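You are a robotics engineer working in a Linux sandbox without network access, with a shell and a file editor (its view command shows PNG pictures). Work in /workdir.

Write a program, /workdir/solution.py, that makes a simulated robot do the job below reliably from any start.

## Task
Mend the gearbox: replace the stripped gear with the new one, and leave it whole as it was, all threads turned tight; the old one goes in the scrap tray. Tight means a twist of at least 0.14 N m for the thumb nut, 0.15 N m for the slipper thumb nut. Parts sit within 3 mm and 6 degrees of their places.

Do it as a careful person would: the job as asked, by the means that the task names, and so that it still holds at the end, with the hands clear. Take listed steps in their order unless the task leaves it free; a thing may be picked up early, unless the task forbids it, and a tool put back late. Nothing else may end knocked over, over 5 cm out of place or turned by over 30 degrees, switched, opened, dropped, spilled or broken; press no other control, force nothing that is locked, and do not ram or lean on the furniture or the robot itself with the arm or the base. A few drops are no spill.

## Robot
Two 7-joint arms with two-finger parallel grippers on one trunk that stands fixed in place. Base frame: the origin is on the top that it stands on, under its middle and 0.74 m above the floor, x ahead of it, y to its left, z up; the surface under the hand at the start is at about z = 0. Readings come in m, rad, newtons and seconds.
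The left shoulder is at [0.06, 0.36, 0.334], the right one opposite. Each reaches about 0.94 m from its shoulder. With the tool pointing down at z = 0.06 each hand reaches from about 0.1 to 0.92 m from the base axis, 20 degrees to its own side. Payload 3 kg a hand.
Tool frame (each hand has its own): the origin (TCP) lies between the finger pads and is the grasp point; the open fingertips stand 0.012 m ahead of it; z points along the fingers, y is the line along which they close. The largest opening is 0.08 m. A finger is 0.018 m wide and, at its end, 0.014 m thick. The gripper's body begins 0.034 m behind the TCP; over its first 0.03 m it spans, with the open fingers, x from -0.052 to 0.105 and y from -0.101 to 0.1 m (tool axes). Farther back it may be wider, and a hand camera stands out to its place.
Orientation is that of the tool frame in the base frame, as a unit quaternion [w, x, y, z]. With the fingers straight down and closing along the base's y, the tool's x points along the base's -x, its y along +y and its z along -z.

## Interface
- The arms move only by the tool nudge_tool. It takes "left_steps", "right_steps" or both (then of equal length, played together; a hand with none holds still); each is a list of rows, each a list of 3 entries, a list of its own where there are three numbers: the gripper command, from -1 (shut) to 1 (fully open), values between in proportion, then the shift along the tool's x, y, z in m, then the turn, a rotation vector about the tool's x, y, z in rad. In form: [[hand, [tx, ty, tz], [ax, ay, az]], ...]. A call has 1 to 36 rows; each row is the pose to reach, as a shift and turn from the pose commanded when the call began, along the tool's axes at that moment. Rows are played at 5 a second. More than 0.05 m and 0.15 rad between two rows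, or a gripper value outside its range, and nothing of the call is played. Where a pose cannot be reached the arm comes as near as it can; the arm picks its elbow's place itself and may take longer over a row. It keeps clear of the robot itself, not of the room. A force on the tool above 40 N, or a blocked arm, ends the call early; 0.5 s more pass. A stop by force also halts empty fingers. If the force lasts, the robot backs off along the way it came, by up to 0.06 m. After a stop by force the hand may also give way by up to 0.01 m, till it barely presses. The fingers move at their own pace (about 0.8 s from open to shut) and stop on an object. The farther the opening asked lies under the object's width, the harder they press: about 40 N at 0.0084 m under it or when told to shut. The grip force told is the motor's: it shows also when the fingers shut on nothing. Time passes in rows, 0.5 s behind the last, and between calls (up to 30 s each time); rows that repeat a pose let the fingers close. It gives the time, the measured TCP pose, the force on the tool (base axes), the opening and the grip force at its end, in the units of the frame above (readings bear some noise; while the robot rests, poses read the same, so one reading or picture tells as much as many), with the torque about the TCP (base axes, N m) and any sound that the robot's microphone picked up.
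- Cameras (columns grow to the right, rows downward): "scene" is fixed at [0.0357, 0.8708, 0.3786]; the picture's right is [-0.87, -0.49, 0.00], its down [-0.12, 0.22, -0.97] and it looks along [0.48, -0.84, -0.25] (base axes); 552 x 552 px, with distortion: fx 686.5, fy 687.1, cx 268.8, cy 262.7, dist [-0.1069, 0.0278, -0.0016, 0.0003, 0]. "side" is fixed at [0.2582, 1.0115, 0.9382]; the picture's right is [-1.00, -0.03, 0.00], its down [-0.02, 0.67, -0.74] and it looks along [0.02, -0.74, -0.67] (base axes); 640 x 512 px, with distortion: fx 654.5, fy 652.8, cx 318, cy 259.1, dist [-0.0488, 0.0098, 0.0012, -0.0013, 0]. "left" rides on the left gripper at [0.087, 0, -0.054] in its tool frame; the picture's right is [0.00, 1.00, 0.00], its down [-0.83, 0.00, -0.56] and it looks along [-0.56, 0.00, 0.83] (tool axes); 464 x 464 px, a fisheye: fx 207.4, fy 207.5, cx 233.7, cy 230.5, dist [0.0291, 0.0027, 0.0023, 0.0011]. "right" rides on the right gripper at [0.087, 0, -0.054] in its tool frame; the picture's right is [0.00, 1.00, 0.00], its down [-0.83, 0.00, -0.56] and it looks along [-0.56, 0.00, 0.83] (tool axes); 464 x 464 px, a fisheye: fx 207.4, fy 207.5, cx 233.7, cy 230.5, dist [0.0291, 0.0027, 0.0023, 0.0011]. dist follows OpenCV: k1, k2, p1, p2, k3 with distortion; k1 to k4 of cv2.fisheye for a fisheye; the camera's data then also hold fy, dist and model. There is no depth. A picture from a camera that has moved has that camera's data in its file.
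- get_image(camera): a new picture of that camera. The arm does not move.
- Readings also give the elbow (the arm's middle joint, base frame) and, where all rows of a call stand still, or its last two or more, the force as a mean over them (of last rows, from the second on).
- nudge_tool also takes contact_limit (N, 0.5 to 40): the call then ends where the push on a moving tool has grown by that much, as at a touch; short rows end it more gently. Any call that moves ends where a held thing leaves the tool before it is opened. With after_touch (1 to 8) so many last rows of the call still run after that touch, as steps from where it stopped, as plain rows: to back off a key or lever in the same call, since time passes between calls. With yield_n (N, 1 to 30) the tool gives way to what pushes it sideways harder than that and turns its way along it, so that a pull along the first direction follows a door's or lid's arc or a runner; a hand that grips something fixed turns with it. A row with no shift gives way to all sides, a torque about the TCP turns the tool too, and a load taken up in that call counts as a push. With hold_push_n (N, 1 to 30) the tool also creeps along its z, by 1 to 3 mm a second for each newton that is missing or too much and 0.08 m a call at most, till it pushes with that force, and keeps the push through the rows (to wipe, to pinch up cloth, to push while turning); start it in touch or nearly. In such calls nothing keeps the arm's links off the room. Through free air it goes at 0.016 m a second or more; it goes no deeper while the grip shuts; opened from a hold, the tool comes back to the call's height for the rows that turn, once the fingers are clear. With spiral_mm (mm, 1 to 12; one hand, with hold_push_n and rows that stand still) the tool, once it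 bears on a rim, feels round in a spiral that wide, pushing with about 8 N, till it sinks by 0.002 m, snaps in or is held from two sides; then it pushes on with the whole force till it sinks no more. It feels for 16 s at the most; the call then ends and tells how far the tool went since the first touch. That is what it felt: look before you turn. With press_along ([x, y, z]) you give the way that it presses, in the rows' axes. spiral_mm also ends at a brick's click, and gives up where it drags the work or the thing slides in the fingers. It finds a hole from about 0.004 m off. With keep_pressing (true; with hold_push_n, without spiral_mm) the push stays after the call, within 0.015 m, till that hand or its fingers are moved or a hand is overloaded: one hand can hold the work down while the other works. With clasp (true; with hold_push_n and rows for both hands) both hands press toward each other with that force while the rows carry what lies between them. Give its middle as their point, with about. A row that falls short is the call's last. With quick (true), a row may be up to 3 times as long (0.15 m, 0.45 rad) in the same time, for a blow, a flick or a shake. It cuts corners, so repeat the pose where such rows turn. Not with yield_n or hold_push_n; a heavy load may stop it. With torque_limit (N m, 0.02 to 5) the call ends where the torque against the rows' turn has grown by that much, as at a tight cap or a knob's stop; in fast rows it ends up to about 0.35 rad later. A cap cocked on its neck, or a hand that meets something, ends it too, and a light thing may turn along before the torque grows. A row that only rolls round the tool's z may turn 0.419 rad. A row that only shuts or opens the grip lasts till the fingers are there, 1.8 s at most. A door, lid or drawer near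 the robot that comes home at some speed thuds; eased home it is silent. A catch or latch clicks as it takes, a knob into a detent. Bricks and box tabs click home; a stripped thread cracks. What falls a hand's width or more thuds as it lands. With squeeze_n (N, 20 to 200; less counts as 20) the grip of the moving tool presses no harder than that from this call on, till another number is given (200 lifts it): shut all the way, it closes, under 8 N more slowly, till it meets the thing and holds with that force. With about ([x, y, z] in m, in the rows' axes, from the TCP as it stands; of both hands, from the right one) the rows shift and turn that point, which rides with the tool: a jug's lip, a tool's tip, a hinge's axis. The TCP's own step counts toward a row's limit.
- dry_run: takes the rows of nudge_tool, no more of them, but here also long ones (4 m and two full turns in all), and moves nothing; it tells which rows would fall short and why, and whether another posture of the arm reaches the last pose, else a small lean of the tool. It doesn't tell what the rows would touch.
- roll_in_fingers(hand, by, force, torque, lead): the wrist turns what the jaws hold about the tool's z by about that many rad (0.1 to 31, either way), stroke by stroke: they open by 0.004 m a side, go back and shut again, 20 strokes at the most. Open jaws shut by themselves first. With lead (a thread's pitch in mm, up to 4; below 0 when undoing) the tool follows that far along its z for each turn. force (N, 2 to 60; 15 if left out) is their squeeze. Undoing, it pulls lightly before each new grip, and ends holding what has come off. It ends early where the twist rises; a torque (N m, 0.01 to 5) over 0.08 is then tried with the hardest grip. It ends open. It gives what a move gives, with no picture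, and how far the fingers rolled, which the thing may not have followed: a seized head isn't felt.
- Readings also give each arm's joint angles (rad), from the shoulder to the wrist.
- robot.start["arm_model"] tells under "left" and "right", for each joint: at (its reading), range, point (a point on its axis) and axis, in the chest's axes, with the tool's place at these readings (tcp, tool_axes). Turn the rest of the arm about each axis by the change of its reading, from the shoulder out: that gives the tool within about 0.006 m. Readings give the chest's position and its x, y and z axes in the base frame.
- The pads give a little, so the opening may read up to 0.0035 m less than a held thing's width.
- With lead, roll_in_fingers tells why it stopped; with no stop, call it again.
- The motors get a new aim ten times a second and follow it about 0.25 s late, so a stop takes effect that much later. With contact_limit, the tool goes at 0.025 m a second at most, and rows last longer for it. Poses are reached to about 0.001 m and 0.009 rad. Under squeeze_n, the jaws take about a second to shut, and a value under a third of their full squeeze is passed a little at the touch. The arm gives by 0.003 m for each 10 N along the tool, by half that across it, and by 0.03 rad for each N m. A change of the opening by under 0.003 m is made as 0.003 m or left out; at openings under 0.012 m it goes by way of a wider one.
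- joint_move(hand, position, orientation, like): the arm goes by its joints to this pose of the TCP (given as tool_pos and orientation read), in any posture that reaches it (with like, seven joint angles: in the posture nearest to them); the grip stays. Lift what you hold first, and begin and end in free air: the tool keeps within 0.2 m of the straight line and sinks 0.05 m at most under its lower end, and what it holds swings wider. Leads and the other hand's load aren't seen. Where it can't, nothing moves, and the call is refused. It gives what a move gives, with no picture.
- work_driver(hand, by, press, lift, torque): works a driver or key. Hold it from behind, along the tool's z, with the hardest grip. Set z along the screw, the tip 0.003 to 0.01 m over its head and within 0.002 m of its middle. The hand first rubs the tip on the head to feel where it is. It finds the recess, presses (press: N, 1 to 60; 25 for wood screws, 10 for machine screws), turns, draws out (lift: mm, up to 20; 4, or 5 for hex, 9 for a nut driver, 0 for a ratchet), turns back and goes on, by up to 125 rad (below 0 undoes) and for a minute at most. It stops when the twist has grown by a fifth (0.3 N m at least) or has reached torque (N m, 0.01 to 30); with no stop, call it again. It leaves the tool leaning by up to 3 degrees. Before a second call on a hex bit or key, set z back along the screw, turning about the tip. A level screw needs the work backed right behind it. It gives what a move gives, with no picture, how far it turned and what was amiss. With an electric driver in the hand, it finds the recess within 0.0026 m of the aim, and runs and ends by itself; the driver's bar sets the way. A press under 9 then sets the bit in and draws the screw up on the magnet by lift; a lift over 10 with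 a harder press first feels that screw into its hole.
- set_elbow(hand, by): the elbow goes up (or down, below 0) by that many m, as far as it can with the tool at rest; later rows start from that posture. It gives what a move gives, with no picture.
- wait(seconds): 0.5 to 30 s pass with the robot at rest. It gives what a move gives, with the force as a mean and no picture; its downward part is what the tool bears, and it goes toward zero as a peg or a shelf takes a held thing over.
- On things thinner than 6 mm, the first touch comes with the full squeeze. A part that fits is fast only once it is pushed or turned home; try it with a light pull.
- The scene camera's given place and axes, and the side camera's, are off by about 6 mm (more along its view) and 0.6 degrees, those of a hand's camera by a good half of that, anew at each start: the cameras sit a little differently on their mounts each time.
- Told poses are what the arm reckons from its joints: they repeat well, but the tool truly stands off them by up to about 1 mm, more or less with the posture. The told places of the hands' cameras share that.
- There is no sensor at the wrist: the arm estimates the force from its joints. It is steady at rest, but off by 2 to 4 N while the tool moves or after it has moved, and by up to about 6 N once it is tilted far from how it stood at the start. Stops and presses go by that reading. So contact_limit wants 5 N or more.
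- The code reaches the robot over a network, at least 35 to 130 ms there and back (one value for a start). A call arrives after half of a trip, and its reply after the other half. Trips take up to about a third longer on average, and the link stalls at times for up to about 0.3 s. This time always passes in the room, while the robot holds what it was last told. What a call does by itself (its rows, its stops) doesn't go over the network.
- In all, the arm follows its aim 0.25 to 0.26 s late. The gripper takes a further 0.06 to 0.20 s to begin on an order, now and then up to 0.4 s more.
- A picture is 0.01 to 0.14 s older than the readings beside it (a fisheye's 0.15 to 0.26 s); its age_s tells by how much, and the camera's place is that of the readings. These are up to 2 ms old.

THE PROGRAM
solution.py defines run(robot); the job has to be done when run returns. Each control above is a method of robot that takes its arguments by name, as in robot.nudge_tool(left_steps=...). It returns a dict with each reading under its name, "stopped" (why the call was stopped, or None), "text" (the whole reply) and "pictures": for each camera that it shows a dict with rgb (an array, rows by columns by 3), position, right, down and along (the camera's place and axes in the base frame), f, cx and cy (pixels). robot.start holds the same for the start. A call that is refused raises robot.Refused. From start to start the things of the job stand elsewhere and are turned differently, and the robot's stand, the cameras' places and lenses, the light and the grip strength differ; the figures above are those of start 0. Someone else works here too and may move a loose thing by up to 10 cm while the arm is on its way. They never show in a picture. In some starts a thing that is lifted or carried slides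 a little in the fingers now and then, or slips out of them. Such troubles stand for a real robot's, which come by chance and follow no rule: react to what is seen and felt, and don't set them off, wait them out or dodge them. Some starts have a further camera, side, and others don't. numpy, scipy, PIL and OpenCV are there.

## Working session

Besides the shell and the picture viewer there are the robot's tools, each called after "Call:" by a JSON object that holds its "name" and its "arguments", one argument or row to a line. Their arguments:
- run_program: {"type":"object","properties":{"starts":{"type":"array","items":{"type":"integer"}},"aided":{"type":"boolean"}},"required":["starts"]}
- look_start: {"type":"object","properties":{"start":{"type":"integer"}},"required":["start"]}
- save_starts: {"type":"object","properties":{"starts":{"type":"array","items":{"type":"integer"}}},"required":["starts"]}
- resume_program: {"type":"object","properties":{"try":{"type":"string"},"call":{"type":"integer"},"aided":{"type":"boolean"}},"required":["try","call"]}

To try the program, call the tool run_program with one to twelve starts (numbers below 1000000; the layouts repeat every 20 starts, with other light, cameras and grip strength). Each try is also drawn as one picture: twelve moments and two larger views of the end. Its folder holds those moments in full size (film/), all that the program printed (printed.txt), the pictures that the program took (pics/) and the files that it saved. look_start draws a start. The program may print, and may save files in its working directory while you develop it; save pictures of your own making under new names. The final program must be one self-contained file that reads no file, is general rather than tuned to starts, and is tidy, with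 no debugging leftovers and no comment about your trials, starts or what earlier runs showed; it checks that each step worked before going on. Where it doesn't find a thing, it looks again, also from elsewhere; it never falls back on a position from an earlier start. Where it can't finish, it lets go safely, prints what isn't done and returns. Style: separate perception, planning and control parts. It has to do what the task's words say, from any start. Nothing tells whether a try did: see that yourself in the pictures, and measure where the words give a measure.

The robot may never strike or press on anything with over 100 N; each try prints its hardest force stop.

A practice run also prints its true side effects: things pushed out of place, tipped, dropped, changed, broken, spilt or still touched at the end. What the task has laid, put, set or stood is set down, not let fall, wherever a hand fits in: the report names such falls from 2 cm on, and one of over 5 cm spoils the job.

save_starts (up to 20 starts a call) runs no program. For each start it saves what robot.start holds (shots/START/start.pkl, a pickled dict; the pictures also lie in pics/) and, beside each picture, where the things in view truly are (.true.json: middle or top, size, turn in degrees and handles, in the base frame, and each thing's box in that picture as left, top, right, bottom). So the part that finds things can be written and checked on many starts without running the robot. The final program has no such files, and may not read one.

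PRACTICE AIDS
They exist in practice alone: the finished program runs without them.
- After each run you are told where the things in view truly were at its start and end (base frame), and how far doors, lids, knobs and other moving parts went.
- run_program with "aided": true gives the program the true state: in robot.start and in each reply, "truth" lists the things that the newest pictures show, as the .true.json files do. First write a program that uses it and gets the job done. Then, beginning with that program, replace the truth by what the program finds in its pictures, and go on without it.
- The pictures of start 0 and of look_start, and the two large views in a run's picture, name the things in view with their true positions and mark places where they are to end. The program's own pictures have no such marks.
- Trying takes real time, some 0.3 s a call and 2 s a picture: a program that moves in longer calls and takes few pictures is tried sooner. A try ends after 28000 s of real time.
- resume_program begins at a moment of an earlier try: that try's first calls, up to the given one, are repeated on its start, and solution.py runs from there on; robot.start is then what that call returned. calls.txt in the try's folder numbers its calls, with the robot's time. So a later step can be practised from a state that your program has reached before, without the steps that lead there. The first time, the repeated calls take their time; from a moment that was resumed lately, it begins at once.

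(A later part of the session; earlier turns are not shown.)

```bash
cd /workdir && cat src/a_model.py src/b_percept.py
```

```text
"""Mend the gearbox: strip it down, swap the idler gear, scrap the old one and build it up again.

The right arm does the work and looks through its own hand camera; the left arm stands aside.
The file has five parts: the model of the things, perception, planning, control and the job.
Lengths are in metres and angles in radians.
"""
from dataclasses import dataclass, field
from functools import partial
from itertools import groupby

import cv2
import numpy as np
from scipy import ndimage, optimize
from scipy.spatial.transform import Rotation

TURN = 2 * np.pi
UP = np.array([0.0, 0.0, 1.0])
WORK_AREA = ((0.0, 0.68), (-0.32, 0.56))        # x and y ranges of the table that is mapped


class Failure(Exception):
    """A step that could not be done."""


def spin(yaw):
    return Rotation.from_euler("z", yaw).as_matrix()


def wrap(angle, period=TURN):
    return (angle + period / 2) % period - period / 2


# ======================================================================================
# Model of the things
# ======================================================================================

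@dataclass(frozen=True)
class Prism:
    """An upright cylinder, drawn out over a rectangle (x0, y0, x1, y1), with its paints."""
    low: float
    high: float
    radius: float
    face: str
    wall: str = None
    core: tuple = (0.0, 0.0, 0.0, 0.0)


def disc(z, radius, paint, y=0.0):
    """A round mark on a level face."""
    return Prism(z, z, radius, paint, core=(0.0, y, 0.0, y))


def bore(height, radius):
    """A hole as it shows on the top and on the bottom."""
    return disc(height + 2e-5, radius, "hole"), disc(-2e-5, radius, "hole")


@dataclass(frozen=True)
class Kind:
    """What a thing looks like and how it is held. Its origin is the middle of its foot."""
    prisms: tuple
    width: float            # across the grip
    height: float
    grip_height: float = 0.015      # of the TCP over the foot
    grip_y: float = 0.0
    tilt: float = 0.0       # lean of the hand that keeps its body off the slipper shaft
    play: float = 0.008     # room on each side between the thing and the open fingers
    period: float = 0.0     # least turn after which it looks the same; 0 for round things

    @property
    def reach(self):
        return max(np.hypot(max(-p.core[0], p.core[2]), max(-p.core[1], p.core[3])) + p.radius
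                   for p in self.prisms)


def gear_kind(paint, wall):
    prisms = (Prism(0, 0.014, 0.0127, paint, wall), Prism(0.014, 0.017, 0.006, paint), *bore(0.017, 0.0028))
    return Kind(prisms, 0.027, 0.017, grip_height=0.0195, tilt=np.radians(15), play=0.0065)


STUD_Y, SHAFT_Y, IDLER_Y, DIFFERENTIAL_Y = 0.075, -0.034, -0.011, 0.029
SHAFT_TOP = 0.098

SLIPPER_NUT = Kind((Prism(0, 0.014, 0.012, "red"), *bore(0.014, 0.003)), 0.024, 0.014)
THUMB_NUT = Kind((Prism(0, 0.014, 0.010, "blue"), *bore(0.014, 0.0025)), 0.020, 0.014)
SPRING = Kind((Prism(0, 0.014, 0.007, "green"), disc(0.01402, 0.004, "any"), disc(-2e-5, 0.004, "any")),
              0.014, 0.014)
PRESSURE_PLATE = Kind((Prism(0, 0.005, 0.018, "orange"), Prism(0.005, 0.010, 0.010, "orange"),
                       *bore(0.010, 0.003)), 0.036, 0.010, grip_height=0.014)
SPUR_GEAR = Kind((Prism(0, 0.008, 0.0267, "grey", "shade"), *bore(0.008, 0.003)), 0.055, 0.008, grip_height=0.0145)
INNER_PLATE = Kind((Prism(0, 0.005, 0.008, "grey", "any"), Prism(0.005, 0.010, 0.020, "grey", "any"),
                    disc(0.01001, 0.0188, "brown"), disc(0.010015, 0.0108, "grey"), *bore(0.010, 0.003)),
                   0.040, 0.010, grip_height=0.019)
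OLD_GEAR = gear_kind("brown", "brown")
NEW_GEAR = gear_kind("white", "shade")
COVER = Kind((Prism(0, 0.022, 0.011, "black", core=(0, -STUD_Y, 0, STUD_Y)),
              Prism(0, 0.022, 0.0206, "black", core=(0, SHAFT_Y, 0, DIFFERENTIAL_Y)),
              Prism(0, 0.022, 0.033, "black", core=(0, DIFFERENTIAL_Y, 0, DIFFERENTIAL_Y)),
              disc(0.02201, 0.008, "grey", SHAFT_Y), disc(0.02202, 0.004, "any", SHAFT_Y),
              disc(0.02201, 0.011, "grey", DIFFERENTIAL_Y), disc(0.02202, 0.0065, "any", DIFFERENTIAL_Y)),
             0.0413, 0.022, grip_height=0.0195, grip_y=-0.008, tilt=np.radians(15), play=0.0075, period=TURN)
TRAY = Kind((Prism(0, 0.022, 0.006, "red", core=(-0.034, -0.044, 0.034, 0.044)),), 0.08, 0.022, period=np.pi)
TRAY_FLOOR = 0.004

# The holder with the housing, which is fixed to the table; its y axis runs from stud to stud.
HOLDER = (Prism(0, 0.006, 0.002, "any", core=(-0.048, -0.098, 0.048, 0.098)),
          *(Prism(0.006, 0.048, p.radius + 0.002, "any", core=p.core) for p in COVER.prisms[:3]),
          Prism(0.048, 0.066, 0.028, "any", core=(0, SHAFT_Y, 0, SHAFT_Y)),
          Prism(0.066, 0.104, 0.013, "any", core=(0, SHAFT_Y, 0, SHAFT_Y)),
          Prism(0.048, 0.062, 0.011, "any", core=(0, -STUD_Y, 0, STUD_Y)))


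def finger_prisms(opening):
    """The two fingers in the tool frame."""
    return [Prism(low, high, 0.003, "any", core=(-0.008, min(near, far), 0.008, max(near, far)))
            for side in (-1, 1) for low, high, inner, outer in ((-0.012, 0.014, 0.001, 0.018), (-0.036, -0.004, 0.008, 0.03))
            for near, far in [(side * (opening / 2 + inner), side * (opening / 2 + outer))]]


def hand_points(opening):
    """Points on the outside of the hand, its camera and the wrist, in the tool frame."""
    fingers = [(x, side * (opening / 2 + out), z) for x in (-0.009, 0.009) for side in (-1, 1)
               for out, z in ((0.0, 0.012), (0.014, 0.012), (0.018, -0.008), (0.026, -0.024))]
    body = [(x, y, z) for x in (-0.023, 0.023) for y in np.linspace(-0.1, 0.1, 11) for z in (-0.034, -0.09)]
    box = [(-0.052, y, z) for y in (-0.025, 0.0, 0.025) for z in (-0.045, -0.08)]
    camera = [(x, y, -0.04) for x in (0.07, 0.088, 0.105) for y in (-0.02, 0.0, 0.02)]
    wrist = [(0.06 * np.cos(a), 0.06 * np.sin(a), -0.16) for a in np.arange(8) * TURN / 8]
    return np.array(fingers + body + box + camera + wrist)


def pointing_down(yaw, tilt=0.0):
    """The tool's axes. At yaw 0 the fingers close along y; a tilt raises the camera's side."""
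    return spin(yaw) @ np.diag([-1.0, 1.0, -1.0]) @ Rotation.from_euler("y", tilt).as_matrix()


@dataclass
class Pose:
    position: np.ndarray
    rotation: np.ndarray = field(default_factory=lambda: np.eye(3))

    @classmethod
    def flat(cls, x, y, z=0.0, yaw=0.0):
        return cls(np.array([x, y, z], float), spin(yaw))

    @property
    def yaw(self):
        return np.arctan2(-self.rotation[0, 1], self.rotation[1, 1])

    def at(self, x=0.0, y=0.0, z=0.0):
        return Pose(self.position + self.rotation @ [x, y, z], self.rotation)

    def local(self, points):
        return (points - self.position) @ self.rotation


@dataclass
class Part:
    """A part of the gearbox, its place there, and where it is now."""
    name: str
    kind: Kind
    station: float          # along the gearbox
    seat: float             # height of its foot when it is home
    entry: float            # height of its foot where it first meets its post
    pitch: float = 0.0      # of its thread, if it is a nut
    swing: tuple = ()       # yaws, from the gearbox's, between which the hand turns it
    home: bool = True
    place: Pose = None      # where it was last seen or put while it is off the gearbox


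def gearbox_parts():
    """The parts over the idler, in the order in which they come off."""
    wide, narrow = np.radians([0, 250]), np.radians([38, 142])
    return [Part("slipper thumb nut", SLIPPER_NUT, SHAFT_Y, 0.090, SHAFT_TOP, 0.001, wide),
            Part("slipper spring", SPRING, SHAFT_Y, 0.076, SHAFT_TOP),
            Part("pressure plate", PRESSURE_PLATE, SHAFT_Y, 0.066, SHAFT_TOP),
            Part("spur gear", SPUR_GEAR, SHAFT_Y, 0.058, SHAFT_TOP),
            Part("inner slipper plate", INNER_PLATE, SHAFT_Y, 0.048, SHAFT_TOP),
            Part("thumb nut by the differential", THUMB_NUT, STUD_Y, 0.048, 0.055, 0.0008, wide),
            Part("thumb nut by the slipper", THUMB_NUT, -STUD_Y, 0.048, 0.055, 0.0008, narrow),
            Part("gear cover", COVER, 0.0, 0.026, 0.084)]


# ======================================================================================
# Perception
# ======================================================================================

# Paints as ranges of log(red / green), log(blue / green) and log(brightness / the table's).
PAINTS = {
    "red": ((0.42, 3.0), (-0.52, 0.25), (-3.0, 1.0)),
    "blue": ((-0.6, 0.2), (0.24, 3.0), (-3.0, 1.0)),
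    "green": ((-2.0, -0.03), (-0.9, -0.14), (-3.0, -0.1)),
    "orange": ((0.08, 0.62), (-2.5, -0.55), (-2.0, 1.0)),
    "brown": ((0.235, 0.48), (-0.42, -0.15), (-2.4, 0.3)),
    "white": ((-0.06, 0.07), (-0.14, 0.06), (-0.25, 1.5)),
    "grey": ((-0.08, 0.07), (-0.13, 0.10), (-0.6, 1.5)),
    "shade": ((-0.08, 0.14), (-0.22, 0.10), (-2.6, 0.8)),
    "black": ((-0.10, 0.09), (-0.15, 0.12), (-3.0, 0.35)),
    "mat": ((-0.45, -0.1), (-0.25, 0.05), (-0.7, 0.8)),
    "hole": ((-1.0, 1.0), (-1.0, 1.0), (-4.0, -0.7)),
}
PAINT_BLUR = np.array([0.05, 0.08, 0.25])
BODY_ROW = 340          # the gripper's body shows below this row
FIELD_RADIUS = 228      # of the fisheye's picture circle


def log_colour(rgb):
    """Two chroma values and the brightness of each pixel."""
    level = np.log(rgb + 6.0)
    brightness = np.log(rgb.mean(axis=-1) + 6.0)
    return np.stack([level[..., 0] - level[..., 1], level[..., 2] - level[..., 1], brightness], axis=-1)


class Camera:
    """The hand camera: its white balance, the table's colour, and how it really sits on its mount."""

    def __init__(self, picture):
        rgb = picture["rgb"].astype(np.float32)
        body = np.median(rgb[405:440, 150:310].reshape(-1, 3), axis=0)      # the gripper is grey
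        self.gain = (body.mean() / body).astype(np.float32)
        colours = log_colour(cv2.GaussianBlur(rgb, (0, 0), 1.5) * self.gain)[60:270, 100:360].reshape(-1, 3)
        tinted = colours[colours[:, 0] - colours[:, 1] > 0.2]
        self.table = np.median(tinted if len(tinted) else colours, axis=0)[:2]
        self.mount = np.zeros(6)        # shift and turn, in the camera's axes


class View:
    """One fisheye picture with its geometry and its paints."""

    def __init__(self, picture, camera, tool, opening):
        self.camera, self.tool = camera, tool
        self.told_position = np.array(picture["position"], float)
        self.told_axes = np.array([picture["right"], picture["down"], picture["along"]], float)
        self.focal = np.array([picture["f"], picture["fy"]])
        self.centre = np.array([picture["cx"], picture["cy"]])
        self.lens = np.array(picture["dist"], float)
        self.rgb = cv2.GaussianBlur(picture["rgb"].astype(np.float32), (0, 0), 0.8) * camera.gain
        self.colour = log_colour(self.rgb)
        rows, columns = np.indices(self.colour.shape[:2])
        self.in_field = np.hypot(columns - self.centre[0], rows - self.centre[1]) < FIELD_RADIUS
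        self.blind = ~self.in_field | (rows > BODY_ROW) | self.silhouette(tool, finger_prisms(opening), grow=3)
        self.colour[..., 2] -= self._table_light()
        self.matches = {"any": np.full(rows.shape, 0.5, np.float32)}

    def _table_light(self):
        """The brightness that the table has, or would have, at each pixel."""
        wood = (np.linalg.norm(self.colour[..., :2] - self.camera.table, axis=-1) < 0.1) & self.in_field
        level = cv2.GaussianBlur(self.colour[..., 2], (0, 0), 1.0)
        wood = ndimage.binary_erosion(wood, iterations=2)
        usual = np.median(level[wood] if wood.sum() > 500 else level[self.in_field])
        light = cv2.morphologyEx(np.where(wood, level, 0), cv2.MORPH_CLOSE, np.ones((45, 45), np.uint8))
        known = (light > 0).astype(np.float32)
        return (cv2.GaussianBlur(light, (0, 0), 8) + 0.02 * usual) / (cv2.GaussianBlur(known, (0, 0), 8) + 0.02)

    @property
    def position(self):
        return self.told_position + self.camera.mount[:3] @ self.told_axes

    @property
    def axes(self):
        return Rotation.from_rotvec(self.camera.mount[3:]).as_matrix() @ self.told_axes

    def project(self, points):
        local = (points - self.position) @ self.axes.T
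        across = np.maximum(np.linalg.norm(local[..., :2], axis=-1), 1e-9)
        angle = np.minimum(np.arctan2(across, local[..., 2]), 1.6)
        return self.centre + self.focal * local[..., :2] * (self._bend(angle) / across)[..., None]

    def rays(self, pixels):
        flat = (pixels - self.centre) / self.focal
        bent = np.maximum(np.linalg.norm(flat, axis=-1), 1e-9)
        angle = bent
        for _ in range(5):
            angle = angle * bent / self._bend(angle)
        local = np.concatenate([flat * (np.sin(angle) / bent)[..., None], np.cos(angle)[..., None]], axis=-1)
        return local @ self.axes

    def _bend(self, angle):
        return angle * (1 + sum(k * angle ** (2 * i + 2) for i, k in enumerate(self.lens)))

    def match(self, paint):
        """How well each pixel shows this paint, from 0 to 1."""
        if paint not in self.matches:
            if paint == "table":
                u, v = self.camera.table
                ranges = np.array([(u - 0.045, u + 0.06), (v - 0.11, v + 0.07), (-0.3, 0.5)])
            else:
                ranges = np.array(PAINTS[paint])
            outside = (self.colour - np.clip(self.colour, ranges[:, 0], ranges[:, 1])) / PAINT_BLUR
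            self.matches[paint] = np.exp(-2 * (outside ** 2).sum(axis=-1)).astype(np.float32)
        return self.matches[paint]

    def sample(self, image, points):
        """The image's values where these points (rows by columns by 3) show."""
        pixels = self.project(points).astype(np.float32)
        return cv2.remap(image.astype(np.float32), pixels[..., 0], pixels[..., 1], cv2.INTER_LINEAR)

    def patch(self, pose, prisms, margin):
        """Rows and columns of the pixels round a thing."""
        corners = [pose.at(x, y, z).position for p in prisms for z in (p.low, p.high)
                   for x in (p.core[0] - p.radius - margin, p.core[2] + p.radius + margin)
                   for y in np.linspace(p.core[1] - p.radius - margin, p.core[3] + p.radius + margin, 4)]
        hull = cv2.convexHull(self.project(np.array(corners)).round().astype(np.int32))
        inside = cv2.fillConvexPoly(np.zeros(self.in_field.shape, np.uint8), hull, 1)
        return np.nonzero(inside.astype(bool) & self.in_field)

    def silhouette(self, pose, prisms, grow=0):
        rows, columns = self.patch(pose, prisms, 0.001)
        mask = np.zeros(self.in_field.shape, bool)
        outline = draw(prisms, pose, self.position, self.rays(np.stack([columns, rows], axis=-1)), 1e-4)[1]
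        mask[rows, columns] = outline < 0
        return ndimage.binary_dilation(mask, iterations=grow) if grow else mask


def draw(prisms, pose, origins, rays, softness):
    """Cast rays at a thing. Gives each surface's share of each ray and the ray's distance to the outline.
< truncated lines 316-322 >
...-12)
    shares, outline = {}, np.full(len(rays), np.inf)

    def off_core(prism, distance):
        point = origin[..., :2] + distance[:, None] * rays[:, :2]
        return point - np.clip(point, prism.core[:2], prism.core[2:])

    def paint_over(surface, gap):
        cover = np.clip(0.5 - gap / softness, 0, 1)
        for other in shares:
            shares[other] = shares[other] * (1 - cover)
        shares[surface] = shares.get(surface, 0) + cover

    for _, layer in groupby(sorted(prisms, key=lambda p: -abs((p.low + p.high) / 2 - eye)), lambda p: (p.low, p.high)):
        faces = []
        for prism in layer:
            ends = np.sort([(prism.low - origin[..., 2]) / climb, (prism.high - origin[..., 2]) / climb], axis=0)
            ends = np.clip(ends, 0, 2)
            faces.append((prism.face, np.linalg.norm(off_core(prism, ends[0]), axis=-1) - prism.radius))
            if prism.high > prism.low:
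                distance = ends[0]
                for _ in range(3 if any(prism.core) else 1):
                    slope = (off_core(prism, distance) * rays[:, :2]).sum(axis=-1)
                    distance = np.clip(distance - slope / level, *ends)
                gap = np.linalg.norm(off_core(prism, distance), axis=-1) - prism.radius
                paint_over((prism.wall or prism.face, True), gap)
                outline = np.minimum(outline, gap)
        for paint, gap in faces:
            paint_over((paint, False), gap)
    return shares, outline


@dataclass
class Sighting:
    pose: Pose
    likeness: float     # how well the thing's own pixels show its paints
    apart: float        # how much of the rim round it shows another paint than its own
    on_table: float     # how much of that rim shows the table
    seen: float         # the share of it that is not hidden

    @property
    def score(self):
        return self.likeness * self.apart


class Fit:
    """Fits a thing's drawn outline and paints to a picture."""

    def __init__(self, view, kind, pose, hidden, margin=0.009):
        rows, columns = view.patch(pose, kind.prisms, margin)
        chosen = np.random.default_rng(0).permutation(len(rows))[:5000]
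        self.view, self.kind = view, kind
        self.pixels = rows[chosen], columns[chosen]
        self.rays = view.rays(np.stack(self.pixels[::-1], axis=-1))
        self.visible = 1.0 - hidden[self.pixels]
        self.softness = 2.5 * np.linalg.norm(pose.position - view.position) / view.focal[0]
        paints = {p.face for p in kind.prisms} | {p.wall for p in kind.prisms if p.wall} | {"table"}
        self.match = {paint: view.match(paint)[self.pixels] for paint in paints}
        self.own = np.max([self.match[paint] for paint in paints - {"table", "any", "hole", "shade"}], axis=0)
        self.ground = np.maximum(self.match["table"], 0.5 - 0.3 * self.own)

    def drawn(self, pose):
        return draw(self.kind.prisms, pose, self.view.position, self.rays, self.softness)

    def gain(self, pose):
        """How much better the thing at this pose explains the pixels than its absence does."""
        return sum((share * self.visible) @ (self.match[paint] - self.ground)
                   for (paint, _), share in self.drawn(pose)[0].items())

    def settle(self, pose_of, steps):
        """The pose_of(values) that suits the paints best, searched from zero with these first steps."""
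        simplex = np.vstack([np.zeros(len(steps)), np.eye(len(steps))])
        best = optimize.minimize(lambda x: -self.gain(pose_of(x * steps)), simplex[0], method="Nelder-Mead",
                                 options={"initial_simplex": simplex, "xatol": 0.05, "fatol": 1.0, "maxfev": 150})
        return pose_of(best.x * steps)

    def polish(self, pose_of, steps):
        """The nearby pose_of(values) that gives the picture best, with each surface's colour left free."""
        covered = self.view.silhouette(pose_of(0 * steps), self.kind.prisms, grow=3)
        nearest = ndimage.distance_transform_edt(covered, return_distances=False, return_indices=True)
        behind = self.view.rgb[tuple(nearest[:, self.pixels[0], self.pixels[1]])]
        weight = (self.visible * covered[self.pixels])[:, None]

        def misses(x):
            shares = np.stack(list(self.drawn(pose_of(x * steps))[0].values()), axis=-1)
            wanted = weight * (self.view.rgb[self.pixels] - (1 - shares.sum(axis=1, keepdims=True)) * behind)
            shares = weight * shares
            colours = np.linalg.solve(shares.T @ shares + 1e-3 * np.eye(shares.shape[1]), shares.T @ wanted)
            return (wanted - shares @ colours).ravel()

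        best = optimize.least_squares(misses, 0 * steps, bounds=(-0.7, 0.7), xtol=0.01, max_nfev=8)
        return pose_of(best.x * steps)

    def judge(self, pose):
        shares, outline = self.drawn(pose)
        telling = [(paint, share * self.visible) for (paint, _), share in shares.items() if paint not in ("any", "shade")]
        likeness = sum(share @ self.match[paint] for paint, share in telling) / (sum(s.sum() for _, s in telling) + 1e-6)
        rim = self.visible * (outline > self.softness) * (outline < self.softness + 0.004)
        rim = rim / (rim.sum() + 1e-6)
        ends = self.view.project(np.array([pose.at(y=y).position for y in (-self.kind.reach, self.kind.reach)]))
        in_field = np.linalg.norm(ends - self.view.centre, axis=-1).max() < FIELD_RADIUS
        seen = in_field * self.visible[outline < 0].sum() / max((outline < 0).sum(), 1)
        return Sighting(pose, likeness, 1 - rim @ self.own, rim @ self.match["table"], seen)


def sight(view, kind, guess, hidden):
    """Look for a thing that rests on a level face within a few millimetres of the guess."""
    def shifted(start):
        return lambda x: Pose(start.position + [x[0], x[1], 0], spin(x[2:].sum()) @ start.rotation)

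    steps = np.array([0.003, 0.003, 0.05] if kind.period else [0.003, 0.003])
    pose = guess
    for _ in range(2):
        fit, start = Fit(view, kind, pose, hidden), pose
        pose = fit.settle(shifted(start), steps)
        if np.linalg.norm(pose.position - start.position) < 0.003:
            break
    sighting = fit.judge(pose)
    if sighting.score > 0.6:
        sighting.pose = fit.polish(shifted(pose), steps)
    return sighting


def ground_grid(x_range, y_range, cell):
    """The middles of a grid's cells on the table, indexed by x and then by y."""
    x, y = np.meshgrid(np.arange(*x_range, cell), np.arange(*y_range, cell), indexing="ij")
    return np.stack([x, y, np.zeros_like(x)], axis=-1)


def likely_places(view, kind, hidden, z=0.0, count=4):
    """The poses at which a thing's plan matches the picture best, as seen from straight above."""
    cell = 0.002
    grid = ground_grid(*WORK_AREA, cell) + (z + 0.7 * kind.height) * UP
    visible = view.sample(~hidden, grid)
    half = int(kind.reach / cell) + 5
    plan = ground_grid(*[(-half * cell, (half + 0.5) * cell)] * 2, cell) + UP
    yaws = np.arange(0, kind.period, np.radians(12)) if kind.period else [0.0]
    paint = {p.face: visible * view.sample(view.match(p.face), grid) for p in kind.prisms if p.face != "any"}
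    own = np.max([image for name, image in paint.items() if name != "hole"], axis=0)
    scores = []
    for yaw in yaws:
        origins = plan.reshape(-1, 3)
        shares, outline = draw(kind.prisms, Pose.flat(0, 0, 0, yaw), origins, np.tile(-UP, (len(origins), 1)), cell)
        rim = (outline > 0.002) & (outline < 0.008)
        terms = [(paint[name], shares[name, False] / (outline < 0).sum()) for name in paint]
        terms.append((own, -0.8 * rim / rim.sum()))
        scores.append(sum(cv2.filter2D(image, -1, weights.reshape(plan.shape[:2]).astype(np.float32))
                          for image, weights in terms))
    best = np.max(scores, axis=0)
    peaks = np.argwhere((best == ndimage.maximum_filter(best, 9)) & (best > 0.25))
    peaks = sorted(map(tuple, peaks), key=lambda p: -best[p])[:count]
    return [Pose.flat(*grid[p][:2], z, yaws[np.argmax([s[p] for s in scores])]) for p in peaks]


def search(view, kind, hidden, z=0.0):
    """All likely sightings of a thing in a picture, the best first."""
    found = [sight(view, kind, guess, hidden) for guess in likely_places(view, kind, hidden, z)]
    return sorted(found, key=lambda s: -s.score)


def nut_poses(gearbox):
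    """The three nuts of the whole gearbox, each with its kind."""
    return [(SLIPPER_NUT, gearbox.at(y=SHAFT_Y, z=0.090)), (THUMB_NUT, gearbox.at(y=STUD_Y, z=0.048)),
            (THUMB_NUT, gearbox.at(y=-STUD_Y, z=0.048))]


def find_gearbox(views):
    """The gearbox's rough pose from its red nut and two blue ones, or None."""
    guesses = []
    for view in views:
        blue = likely_places(view, THUMB_NUT, view.blind, z=0.048, count=8)
        guesses += [Pose.flat(*(a.position + b.position)[:2] / 2, 0, np.arctan2(*(b.position - a.position)[:2] * [-1, 1]))
                    for a in blue for b in blue
                    if abs(np.linalg.norm(a.position - b.position) - 2 * STUD_Y) < 0.015]

    def support(gearbox):
        """The least, over the nuts, of how well their paint shows where they would be."""
        spots = ground_grid(*[(-0.006, 0.007)] * 2, 0.003) + 0.012 * UP
        return min(np.mean([view.sample(view.match(kind.prisms[0].face), pose.position + spots).mean() for view in views])
                   for kind, pose in nut_poses(gearbox))

    best = max(guesses, key=support, default=None)
    return best if best is not None and support(best) > 0.3 else None


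def calibrate(camera, views, gearbox):
    """Find the gearbox's exact pose and the camera's seat on its mount from views all round the nuts."""
    def placed(values):
        camera.mount = values[3:]
        return Pose.flat(*(gearbox.position[:2] + values[:2]), 0, gearbox.yaw + values[2])

    def misses(values):
        nuts = nut_poses(placed(values))
        pixels = [view.project(nuts[index][1].at(z=0.007).position) - pixel for view, index, pixel in marks]
        return np.concatenate([np.ravel(pixels) / 0.3, values[3:6] / 0.003, values[6:] / 0.005])

    values = np.r_[np.zeros(3), camera.mount]
    for _ in range(2):
        marks = []
        for view in views:
            for index, (kind, pose) in enumerate(nut_poses(placed(values))):
                seen = sight(view, kind, pose, view.blind)
                if seen.likeness > 0.75 and seen.apart > 0.95 and seen.seen > 0.95:
                    marks.append((view, index, view.project(seen.pose.at(z=0.007).position)))
        if len(marks) < 8 or len({index for _, index, _ in marks}) < 3:
            return None
        values = optimize.least_squares(misses, values, loss="soft_l1", x_scale=0.001).x
    return placed(values)


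class Terrain:
    """How high things stand on the table: a fixed layer for the big things and a mask of loose, low ones."""
    CELL = 0.004
    LOW = 0.024
    LEVELS = np.array([0.0, 0.008, 0.025, 0.036, 0.05, 0.064, 0.08, 0.105, 0.13, 0.16, 0.2])

    def __init__(self, views, gearbox):
        self.grid = ground_grid(*WORK_AREA, self.CELL)
        votes = weights = 0
        for view in views:
            steepness = view.position[2] / np.linalg.norm(self.grid - view.position, axis=-1)
            weight = view.sample(~(view.blind | view.silhouette(gearbox, HOLDER, grow=2)), self.grid) * steepness ** 8
            votes, weights = votes + weight * view.sample(view.match("table"), self.grid), weights + weight
        self.holder = self.plan(gearbox, HOLDER)
        self.loose = (votes <= 0.5 * weights) & (self.holder == 0)
        bulky = ndimage.binary_opening(self.loose & (self.plan(gearbox, HOLDER, 0.012) == 0), np.ones((7, 7)))
        hull = self._hull(views, gearbox) * ndimage.binary_dilation(bulky, iterations=2) * self.loose
        self.fixed = np.maximum(self.holder, np.where(hull > 0.04, hull, 0))

    def _hull(self, views, gearbox):
        """The greatest height over each cell through which no picture shows the table or something flat."""
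        through = [((np.max([view.match(p) for p in ("table", "mat", "red")], axis=0) > 0.5)
                    | view.silhouette(gearbox, HOLDER[:1])) & ~view.blind for view in views]
        through = [ndimage.binary_opening(mask, iterations=2) for mask in through]
        hull = np.zeros(self.grid.shape[:2])
        for level, above in zip(self.LEVELS[2:], [*self.LEVELS[3:], 0.3]):
            clear = np.any([view.sample(mask, self.grid + level * UP) > 0.5 for view, mask in zip(views, through)], axis=0)
            hull[~clear] = above - 0.001
        return hull

    def plan(self, pose, prisms, margin=0.0):
        """The heights of a thing over the cells."""
        points = pose.local(self.grid)[..., :2]
        heights = np.zeros(self.grid.shape[:2])
        for p in prisms:
            inside = np.linalg.norm(points - np.clip(points, p.core[:2], p.core[2:]), axis=-1) < p.radius + margin
            heights = np.maximum(heights, inside * p.high)
        return heights

    def cells(self, points):
        index = np.round((points[..., :2] - self.grid[0, 0, :2]) / self.CELL).astype(int)
        return tuple(np.clip(index[..., k], 0, self.grid.shape[k] - 1) for k in range(2))

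    def mark(self, kind, pose, there):
        """Note that a known low thing stands here, or has gone."""
        around = self.plan(pose, kind.prisms, 0.009) > 0
        self.fixed[around] = self.holder[around]
        self.loose[self.plan(pose, kind.prisms, 0.001 if there else 0.007) > 0] = there

    def update(self, view, hidden):
        """Take in what a new picture shows of the loose things under the camera."""
        upward = (view.position - self.grid) / view.position[2]
        usable = (np.linalg.norm(upward[..., :2], axis=-1) < 0.9) & (view.sample(hidden, self.grid) < 0.1)
        usable &= view.sample(view.in_field, self.grid) > 0.9
        table = view.sample(view.match("table"), self.grid) > 0.4
        heights = np.maximum(self.fixed, self.loose * self.LOW)
        behind = np.any([heights[self.cells(self.grid + z * upward)] > z for z in np.arange(0, 0.11, 0.006)], axis=0)
        self.loose = (self.loose | (usable & ~behind)) & ~(usable & table)

    def clearance(self, without=None, kept=None):
        """A function that gives the level distance from points to what stands higher than they do."""
        loose = self.loose if without is None else self.loose & (without == 0)
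        heights = np.maximum(self.fixed, (loose if kept is None else loose | kept) * self.LOW)
        fields = np.array([ndimage.distance_transform_edt(heights <= level) - ndimage.distance_transform_edt(heights > level)
                           for level in self.LEVELS]) * self.CELL - self.CELL / 2

        def distance(points):
            level = np.clip(np.searchsorted(self.LEVELS, points[..., 2] - 0.003) - 1, 0, None)
            return fields[(level, *self.cells(points))]
        return distance
```

```bash
cd /workdir && sed -n 128,145p src/b_percept.py && cat src/c_plan.py src/d_control.py
```

```text
        mask[rows, columns] = outline < 0
        return ndimage.binary_dilation(mask, iterations=grow) if grow else mask


def draw(prisms, pose, origins, rays, softness):
    """Cast rays at a thing. Gives each surface's share of each ray and the ray's distance to the outline.

    A surface is named by its paint and by whether it is a wall.
    """
    origin, rays = pose.local(origins), rays @ pose.rotation
    eye = origin[..., 2].mean()
    climb = np.where(np.abs(rays[:, 2]) < 1e-6, 1e-6, rays[:, 2])
    level = np.maximum((rays[:, :2] ** 2).sum(axis=-1), 1e-12)
    shares, outline = {}, np.full(len(rays), np.inf)

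    def off_core(prism, distance):
        point = origin[..., :2] + distance[:, None] * rays[:, :2]
        return point - np.clip(point, prism.core[:2], prism.core[2:])
# ======================================================================================
# Planning
# ======================================================================================

TRAVEL_HEIGHT = 0.135       # of the TCP; what it holds then clears the gearbox
SHOULDERS = {"left": np.array([0.06, 0.36]), "right": np.array([0.06, -0.36])}
WRIST_MIDDLE = np.radians(45)       # the hand's yaw from the arm's bearing when the wrist is half way round
WRIST_SWING = np.radians(150)       # how far it turns from there with ease


@dataclass
class Aim:
    """A pose of the hand. The yaw is not wrapped, since the wrist cannot turn without end."""
    position: np.ndarray
    yaw: float
    tilt: float = 0.0

    @property
    def pose(self):
        return Pose(np.array(self.position, float), pointing_down(self.yaw, self.tilt))

    def at_height(self, z):
        return Aim(np.array([*self.position[:2], z]), self.yaw, self.tilt)

    def raised(self, by):
        return self.at_height(self.position[2] + by)

    def turned_to(self, yaw):
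        return Aim(self.position, yaw, self.tilt)


def bearing(position, side="right"):
    outward = position[..., :2] - SHOULDERS[side]
    return np.arctan2(outward[..., 1], outward[..., 0])


def wrist_turn(position, yaw):
    return yaw - bearing(position) - WRIST_MIDDLE


def in_wrist_range(position, yaw):
    """The same yaw, less the whole turns that the wrist cannot make."""
    return yaw - TURN * np.round(wrist_turn(position, yaw) / TURN)


def grip_aim(kind, pose, yaw=None):
    """Where the hand is when it holds a thing at this pose; a round thing can be held at any yaw."""
    yaw = in_wrist_range(pose.position, pose.yaw + np.pi / 2) if yaw is None else yaw
    return Aim(pose.at(y=kind.grip_y, z=kind.grip_height).position, yaw, kind.tilt)


def held_pose(kind, aim):
    """The pose of the thing that the hand holds at this aim."""
    return Pose(np.array(aim.position), spin(aim.yaw - np.pi / 2)).at(y=-kind.grip_y, z=-kind.grip_height)


def open_width(kind):
    return kind.width + 2 * kind.play


def hand_room(clearance, aim, opening):
    return clearance(aim.position + hand_points(opening) @ aim.pose.rotation.T).min()


def rank_aims(aims, clearance, opening, yaw_now):
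    """The aims in the order of the room that they leave the hand, and then of the turn that they need."""
    return sorted(aims, key=lambda a: (abs(wrist_turn(a.position, a.yaw)) > WRIST_SWING,
                                       0.002 * abs(a.yaw - yaw_now) - min(hand_room(clearance, a, opening), 0.016)))


def grasps(terrain, kind, pose, yaw_now):
    """The ways to take hold of a thing on the table, the best first."""
    yaws = [None] if kind.period else np.radians(np.arange(-30, 256, 15))
    clearance = terrain.clearance(without=terrain.plan(pose, kind.prisms, 0.007))
    return rank_aims([grip_aim(kind, pose, yaw) for yaw in yaws], clearance, open_width(kind), yaw_now)


def tray_aims(terrain, kind, tray, yaw_now):
    """The ways to set a thing down in the middle of the tray, with the fingers along its length."""
    yaws = [in_wrist_range(tray.position, tray.yaw + half + off) for half in (0, np.pi) for off in np.radians([0, -20, 20])]
    aims = [grip_aim(kind, tray.at(z=TRAY_FLOOR), yaw) for yaw in yaws]
    return rank_aims(aims, terrain.clearance(without=terrain.plan(tray, TRAY.prisms, 0.015)), open_width(kind), yaw_now)


def resting_places(terrain, kind, gearbox, kept, yaw_now, count=40):
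    """Aims that set a thing down on free table near the gearbox, the best first; kept cells are left free."""
    spots = ground_grid((0.11, 0.52), (-0.16, 0.42), 0.01).reshape(-1, 3)
    for_thing, for_hand = terrain.clearance(kept=kept), terrain.clearance()
    spots = spots[for_thing(spots) > kind.width / 2]
    circle = np.arange(12) * TURN / 12
    outline = np.array([(p.radius * np.cos(a), y + p.radius * np.sin(a), 0) for p in kind.prisms if p.high > p.low
                        for y in np.linspace(p.core[1], p.core[3], 7 if kind.period else 1) for a in circle])
    sweep = np.array([(0.11 * np.cos(a), 0.11 * np.sin(a), TRAVEL_HEIGHT + 0.034) for a in circle])
    overhead = for_hand(spots[:, None] + sweep).min(axis=1)
    distance = np.linalg.norm(spots - gearbox.position, axis=1)
    crowding = sum(np.maximum(radius - np.linalg.norm(spots[:, :2] - centre, axis=1), 0)
                   for centre, radius in ((SHOULDERS["left"], 0.24), (SHOULDERS["right"], 0.36), (np.zeros(2), 0.22)))
    choices = []
    for yaw in np.radians(np.arange(0, 241, 15 if kind.period else 30)):
        pose = Pose.flat(0, 0, 0, yaw - np.pi / 2)
        aim = grip_aim(kind, pose, yaw)
        gap = for_thing(spots[:, None] + outline @ pose.rotation.T).min(axis=1)
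        room = for_hand(spots[:, None] + aim.position + hand_points(open_width(kind)) @ aim.pose.rotation.T).min(axis=1)
        least = np.minimum(np.minimum(gap, room), overhead + 0.01)
        merit = (np.minimum(gap, 0.026) + np.minimum(room, 0.022) + 4 * np.minimum(least, 0.012)
                 - 0.06 * distance - 0.15 * crowding - 0.002 * abs(yaw - yaw_now))
        usable = (least > 0.003) & (np.abs(wrist_turn(spots, yaw)) < WRIST_SWING)
        choices += [(merit[i], Aim(spots[i] + aim.position, yaw, kind.tilt)) for i in np.nonzero(usable)[0]]
    chosen = []
    for _, aim in sorted(choices, key=lambda c: -c[0]):
        if all(np.linalg.norm(aim.position - a.position) + 0.03 * abs(aim.yaw - a.yaw) > 0.025 for a in chosen):
            chosen.append(aim)
        if len(chosen) == count:
            break
    return chosen


def survey_aims():
    """High views that cover the table between them."""
    return [Aim(np.array(position), *np.radians(angles)) for position, angles in (
        ((0.40, 0.10, 0.34), (0, 25)), ((0.27, -0.06, 0.30), (90, 10)),
        ((0.42, 0.12, 0.33), (180, 10)), ((0.30, 0.20, 0.30), (255, 10)))]


def calibration_aims(gearbox):
    """Close views of the gearbox from its four sides."""
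    return [Aim(gearbox.at(y=y, z=TRAVEL_HEIGHT).position, in_wrist_range(gearbox.position, gearbox.yaw + np.radians(yaw)))
            for y, yaw in ((-0.04, 255), (0.02, 180), (0.03, 90), (-0.03, 0))]


# ======================================================================================
# Control
# ======================================================================================

SHUT = -1.0
STILL = [0.0, 0.0, 0.0]
MAX_ROWS = 36


class Slipped(Failure):
    """The part is no longer in the fingers."""


class Blocked(Failure):
    """The hand met something or could not get there."""


def grip_command(opening):
    return float(np.clip(opening / 0.04 - 1, -1, 1))


class Arm:
    """Moves one arm. It keeps track of the commanded pose, from which the robot counts each call's rows."""

    def __init__(self, robot, side):
        self.robot, self.side = robot, side
        self.reading = robot.start
        self.command = self.pose
        self.grip = grip_command(self.opening)
        self.held = None        # the kind of thing in the fingers

    def read(self, name):
        return np.array(self.reading[f"{self.side}_{name}"], float)

    @property
    def opening(self):
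        return float(self.read("opening"))

    @property
    def pose(self):
        w, x, y, z = self.read("orientation")
        return Pose(self.read("tool_pos"), Rotation.from_quat([x, y, z, w]).as_matrix())

    @property
    def height(self):
        return self.read("tool_pos")[2]

    @property
    def aim(self):
        """The commanded pose, with the yaw unwrapped by the last joint's angle."""
        last_joint = self.read("joint angles")[6] * (1 if self.side == "left" else -1)
        roughly = bearing(self.command.position, self.side) + last_joint
        yaw = roughly + wrap(self.command.yaw - roughly)
        lean = pointing_down(yaw).T @ self.command.rotation
        return Aim(self.command.position, yaw, np.arctan2(lean[0, 2], lean[2, 2]))

    def picture(self):
        return self.robot.get_image(camera=self.side)["pictures"][self.side]

    def play(self, rows, loaded=False, **options):
        """Play rows and say whether they ran to their end. A loaded tool stands off its commanded pose."""
        self.reading = self.robot.nudge_tool(**{f"{self.side}_steps": rows}, **options)
        self.grip, shift, turn = rows[-1]
        asked = Pose(self.command.at(*shift).position, self.command.rotation @ Rotation.from_rotvec(turn).as_matrix())
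        if self.reading["stopped"] or "hold_push_n" in options:
            self.command = self.pose
        elif loaded:
            self.command = asked
        elif np.linalg.norm(asked.position - self.pose.position) > 0.002:
            self.command = self.pose
        else:
            miss = Rotation.from_matrix(asked.rotation.T @ self.pose.rotation).as_rotvec()
            self.command = Pose((asked.position + self.pose.position) / 2,
                                asked.rotation @ Rotation.from_rotvec(miss / 2).as_matrix())
        return not self.reading["stopped"]

    def rows_through(self, aims):
        rows, last = [], np.zeros(3)
        for aim in aims:
            turn = Rotation.from_matrix(self.command.rotation.T @ aim.pose.rotation).as_rotvec()
            long_way = turn * (1 - TURN / max(np.linalg.norm(turn), 1e-9))
            last = min(turn, long_way, key=lambda t: np.linalg.norm(t - last))
            rows.append([self.grip, self.command.local(aim.pose.position).tolist(), last.tolist()])
        return rows

    def line(self, goal, step, angle, start=None):
        start = start or self.aim
        count = int(max(1, np.ceil(np.linalg.norm(goal.position - start.position) / step),
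                        np.ceil(np.hypot(goal.yaw - start.yaw, goal.tilt - start.tilt) / angle)))
        return [Aim(start.position + (goal.position - start.position) * share, start.yaw + (goal.yaw - start.yaw) * share,
                    start.tilt + (goal.tilt - start.tilt) * share) for share in np.arange(1, count + 1) / count]

    def glide(self, goal, step=0.035, angle=0.135, settle=0, **options):
        """Go straight to the goal and say whether the way was free."""
        while True:
            aims = self.line(goal, step, angle) + [goal] * settle
            free = self.play(self.rows_through(aims[:20]), **options)
            if self.held:
                self.check_hold()
            if not free or len(aims) <= 20:
                return free

    def move(self, goal, **options):
        """Go to the goal, setting out anew where the arm falls short."""
        for _ in range(4):
            if not self.glide(goal, **options):
                break
            if np.linalg.norm(self.pose.position - goal.position) < 0.0025 and abs(self.aim.yaw - goal.yaw) < 0.05:
                return
            self.command = self.pose
        raise Blocked(f"the {self.side} hand did not get to {np.round(goal.position, 3)}")

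    def rise(self, height=TRAVEL_HEIGHT, **options):
        if self.height < height - 0.003:
            self.move(self.aim.at_height(height), **options)

    def travel(self, goal, **options):
        """Go up to the travelling height and across to over the goal."""
        self.rise()
        pace = {} if self.held else {"step": 0.06, "angle": 0.3, "quick": True}
        self.move(goal.at_height(max(goal.position[2], TRAVEL_HEIGHT)), **pace, **options)

    def can_reach(self, goal):
        aims = self.line(goal.at_height(max(goal.position[2], TRAVEL_HEIGHT)), 1.0, 1.5) + [goal]
        return "fall short" not in self.robot.dry_run(**{f"{self.side}_steps": self.rows_through(aims)})["text"]

    def open(self, width, ease=0.0):
        """Open the fingers, drawing back by so much as they let go."""
        self.held = None
        self.play([[grip_command(width), [0.0, 0.0, -ease], STILL]])

    def shut(self, squeeze=200):
        self.play([[SHUT, STILL, STILL]], loaded=True, squeeze_n=squeeze)

    def take(self, kind, squeeze=200):
        self.shut(squeeze)
        self.held = kind
        self.check_hold()

    def check_hold(self):
        if not -0.0045 < self.opening - self.held.width < 0.003:
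            self.held = None
            raise Slipped("the fingers do not hold the part")

    def feel_in(self, push, width):
        """Press straight down, feeling round in a spiral of this width in millimetres where the part catches."""
        self.play([[SHUT, STILL, STILL]] * 10, hold_push_n=push, spiral_mm=width,
                  press_along=(-UP @ self.command.rotation).tolist())
        self.check_hold()

    @staticmethod
    def roll_rows(grip, start, end, depth, pitch=0.0):
        """Rows that roll the tool from one angle to another, following a thread from this depth."""
        count = int(np.ceil(abs(end - start) / 0.41))
        return [[grip, [0.0, 0.0, float(depth + pitch * (a - start) / TURN)], [0.0, 0.0, float(a)]]
                for a in np.linspace(start, end, count + 1)[1:]]

    def roll(self, by, pitch=0.0, **options):
        """Roll the tool; a positive angle screws down."""
        return self.play(self.roll_rows(self.grip, 0.0, by, 0.0, pitch), **options)

    def wind_back(self, swing, opening):
        """Let go and roll back for a stroke of this swing."""
        self.held, loose = None, grip_command(opening)
        self.play([[loose, STILL, STILL], *self.roll_rows(loose, 0.0, -swing, 0.0)])

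    def stroke(self, swing, pitch, opening, squeeze=200):
        """Let go, roll back, grip again and roll by the swing, in one call."""
        loose = grip_command(opening)
        self.play([[loose, STILL, STILL], *self.roll_rows(loose, 0.0, -swing, 0.0), [SHUT, STILL, [0.0, 0.0, float(-swing)]],
                   *self.roll_rows(SHUT, -swing, 0.0, 0.0, pitch)], loaded=True, squeeze_n=squeeze)
        self.check_hold()

    def comes_away(self, pull=0.0035):
        """Pull lightly and say whether the held part follows; if it does not, ease off again."""
        before = self.height
        self.play([[SHUT, [0.0, 0.0, -pull], STILL]] * 2, loaded=True)
        if self.height - before > 0.0016:
            return True
        self.play([[SHUT, [0.0, 0.0, pull], STILL]], loaded=True)
        return False
```

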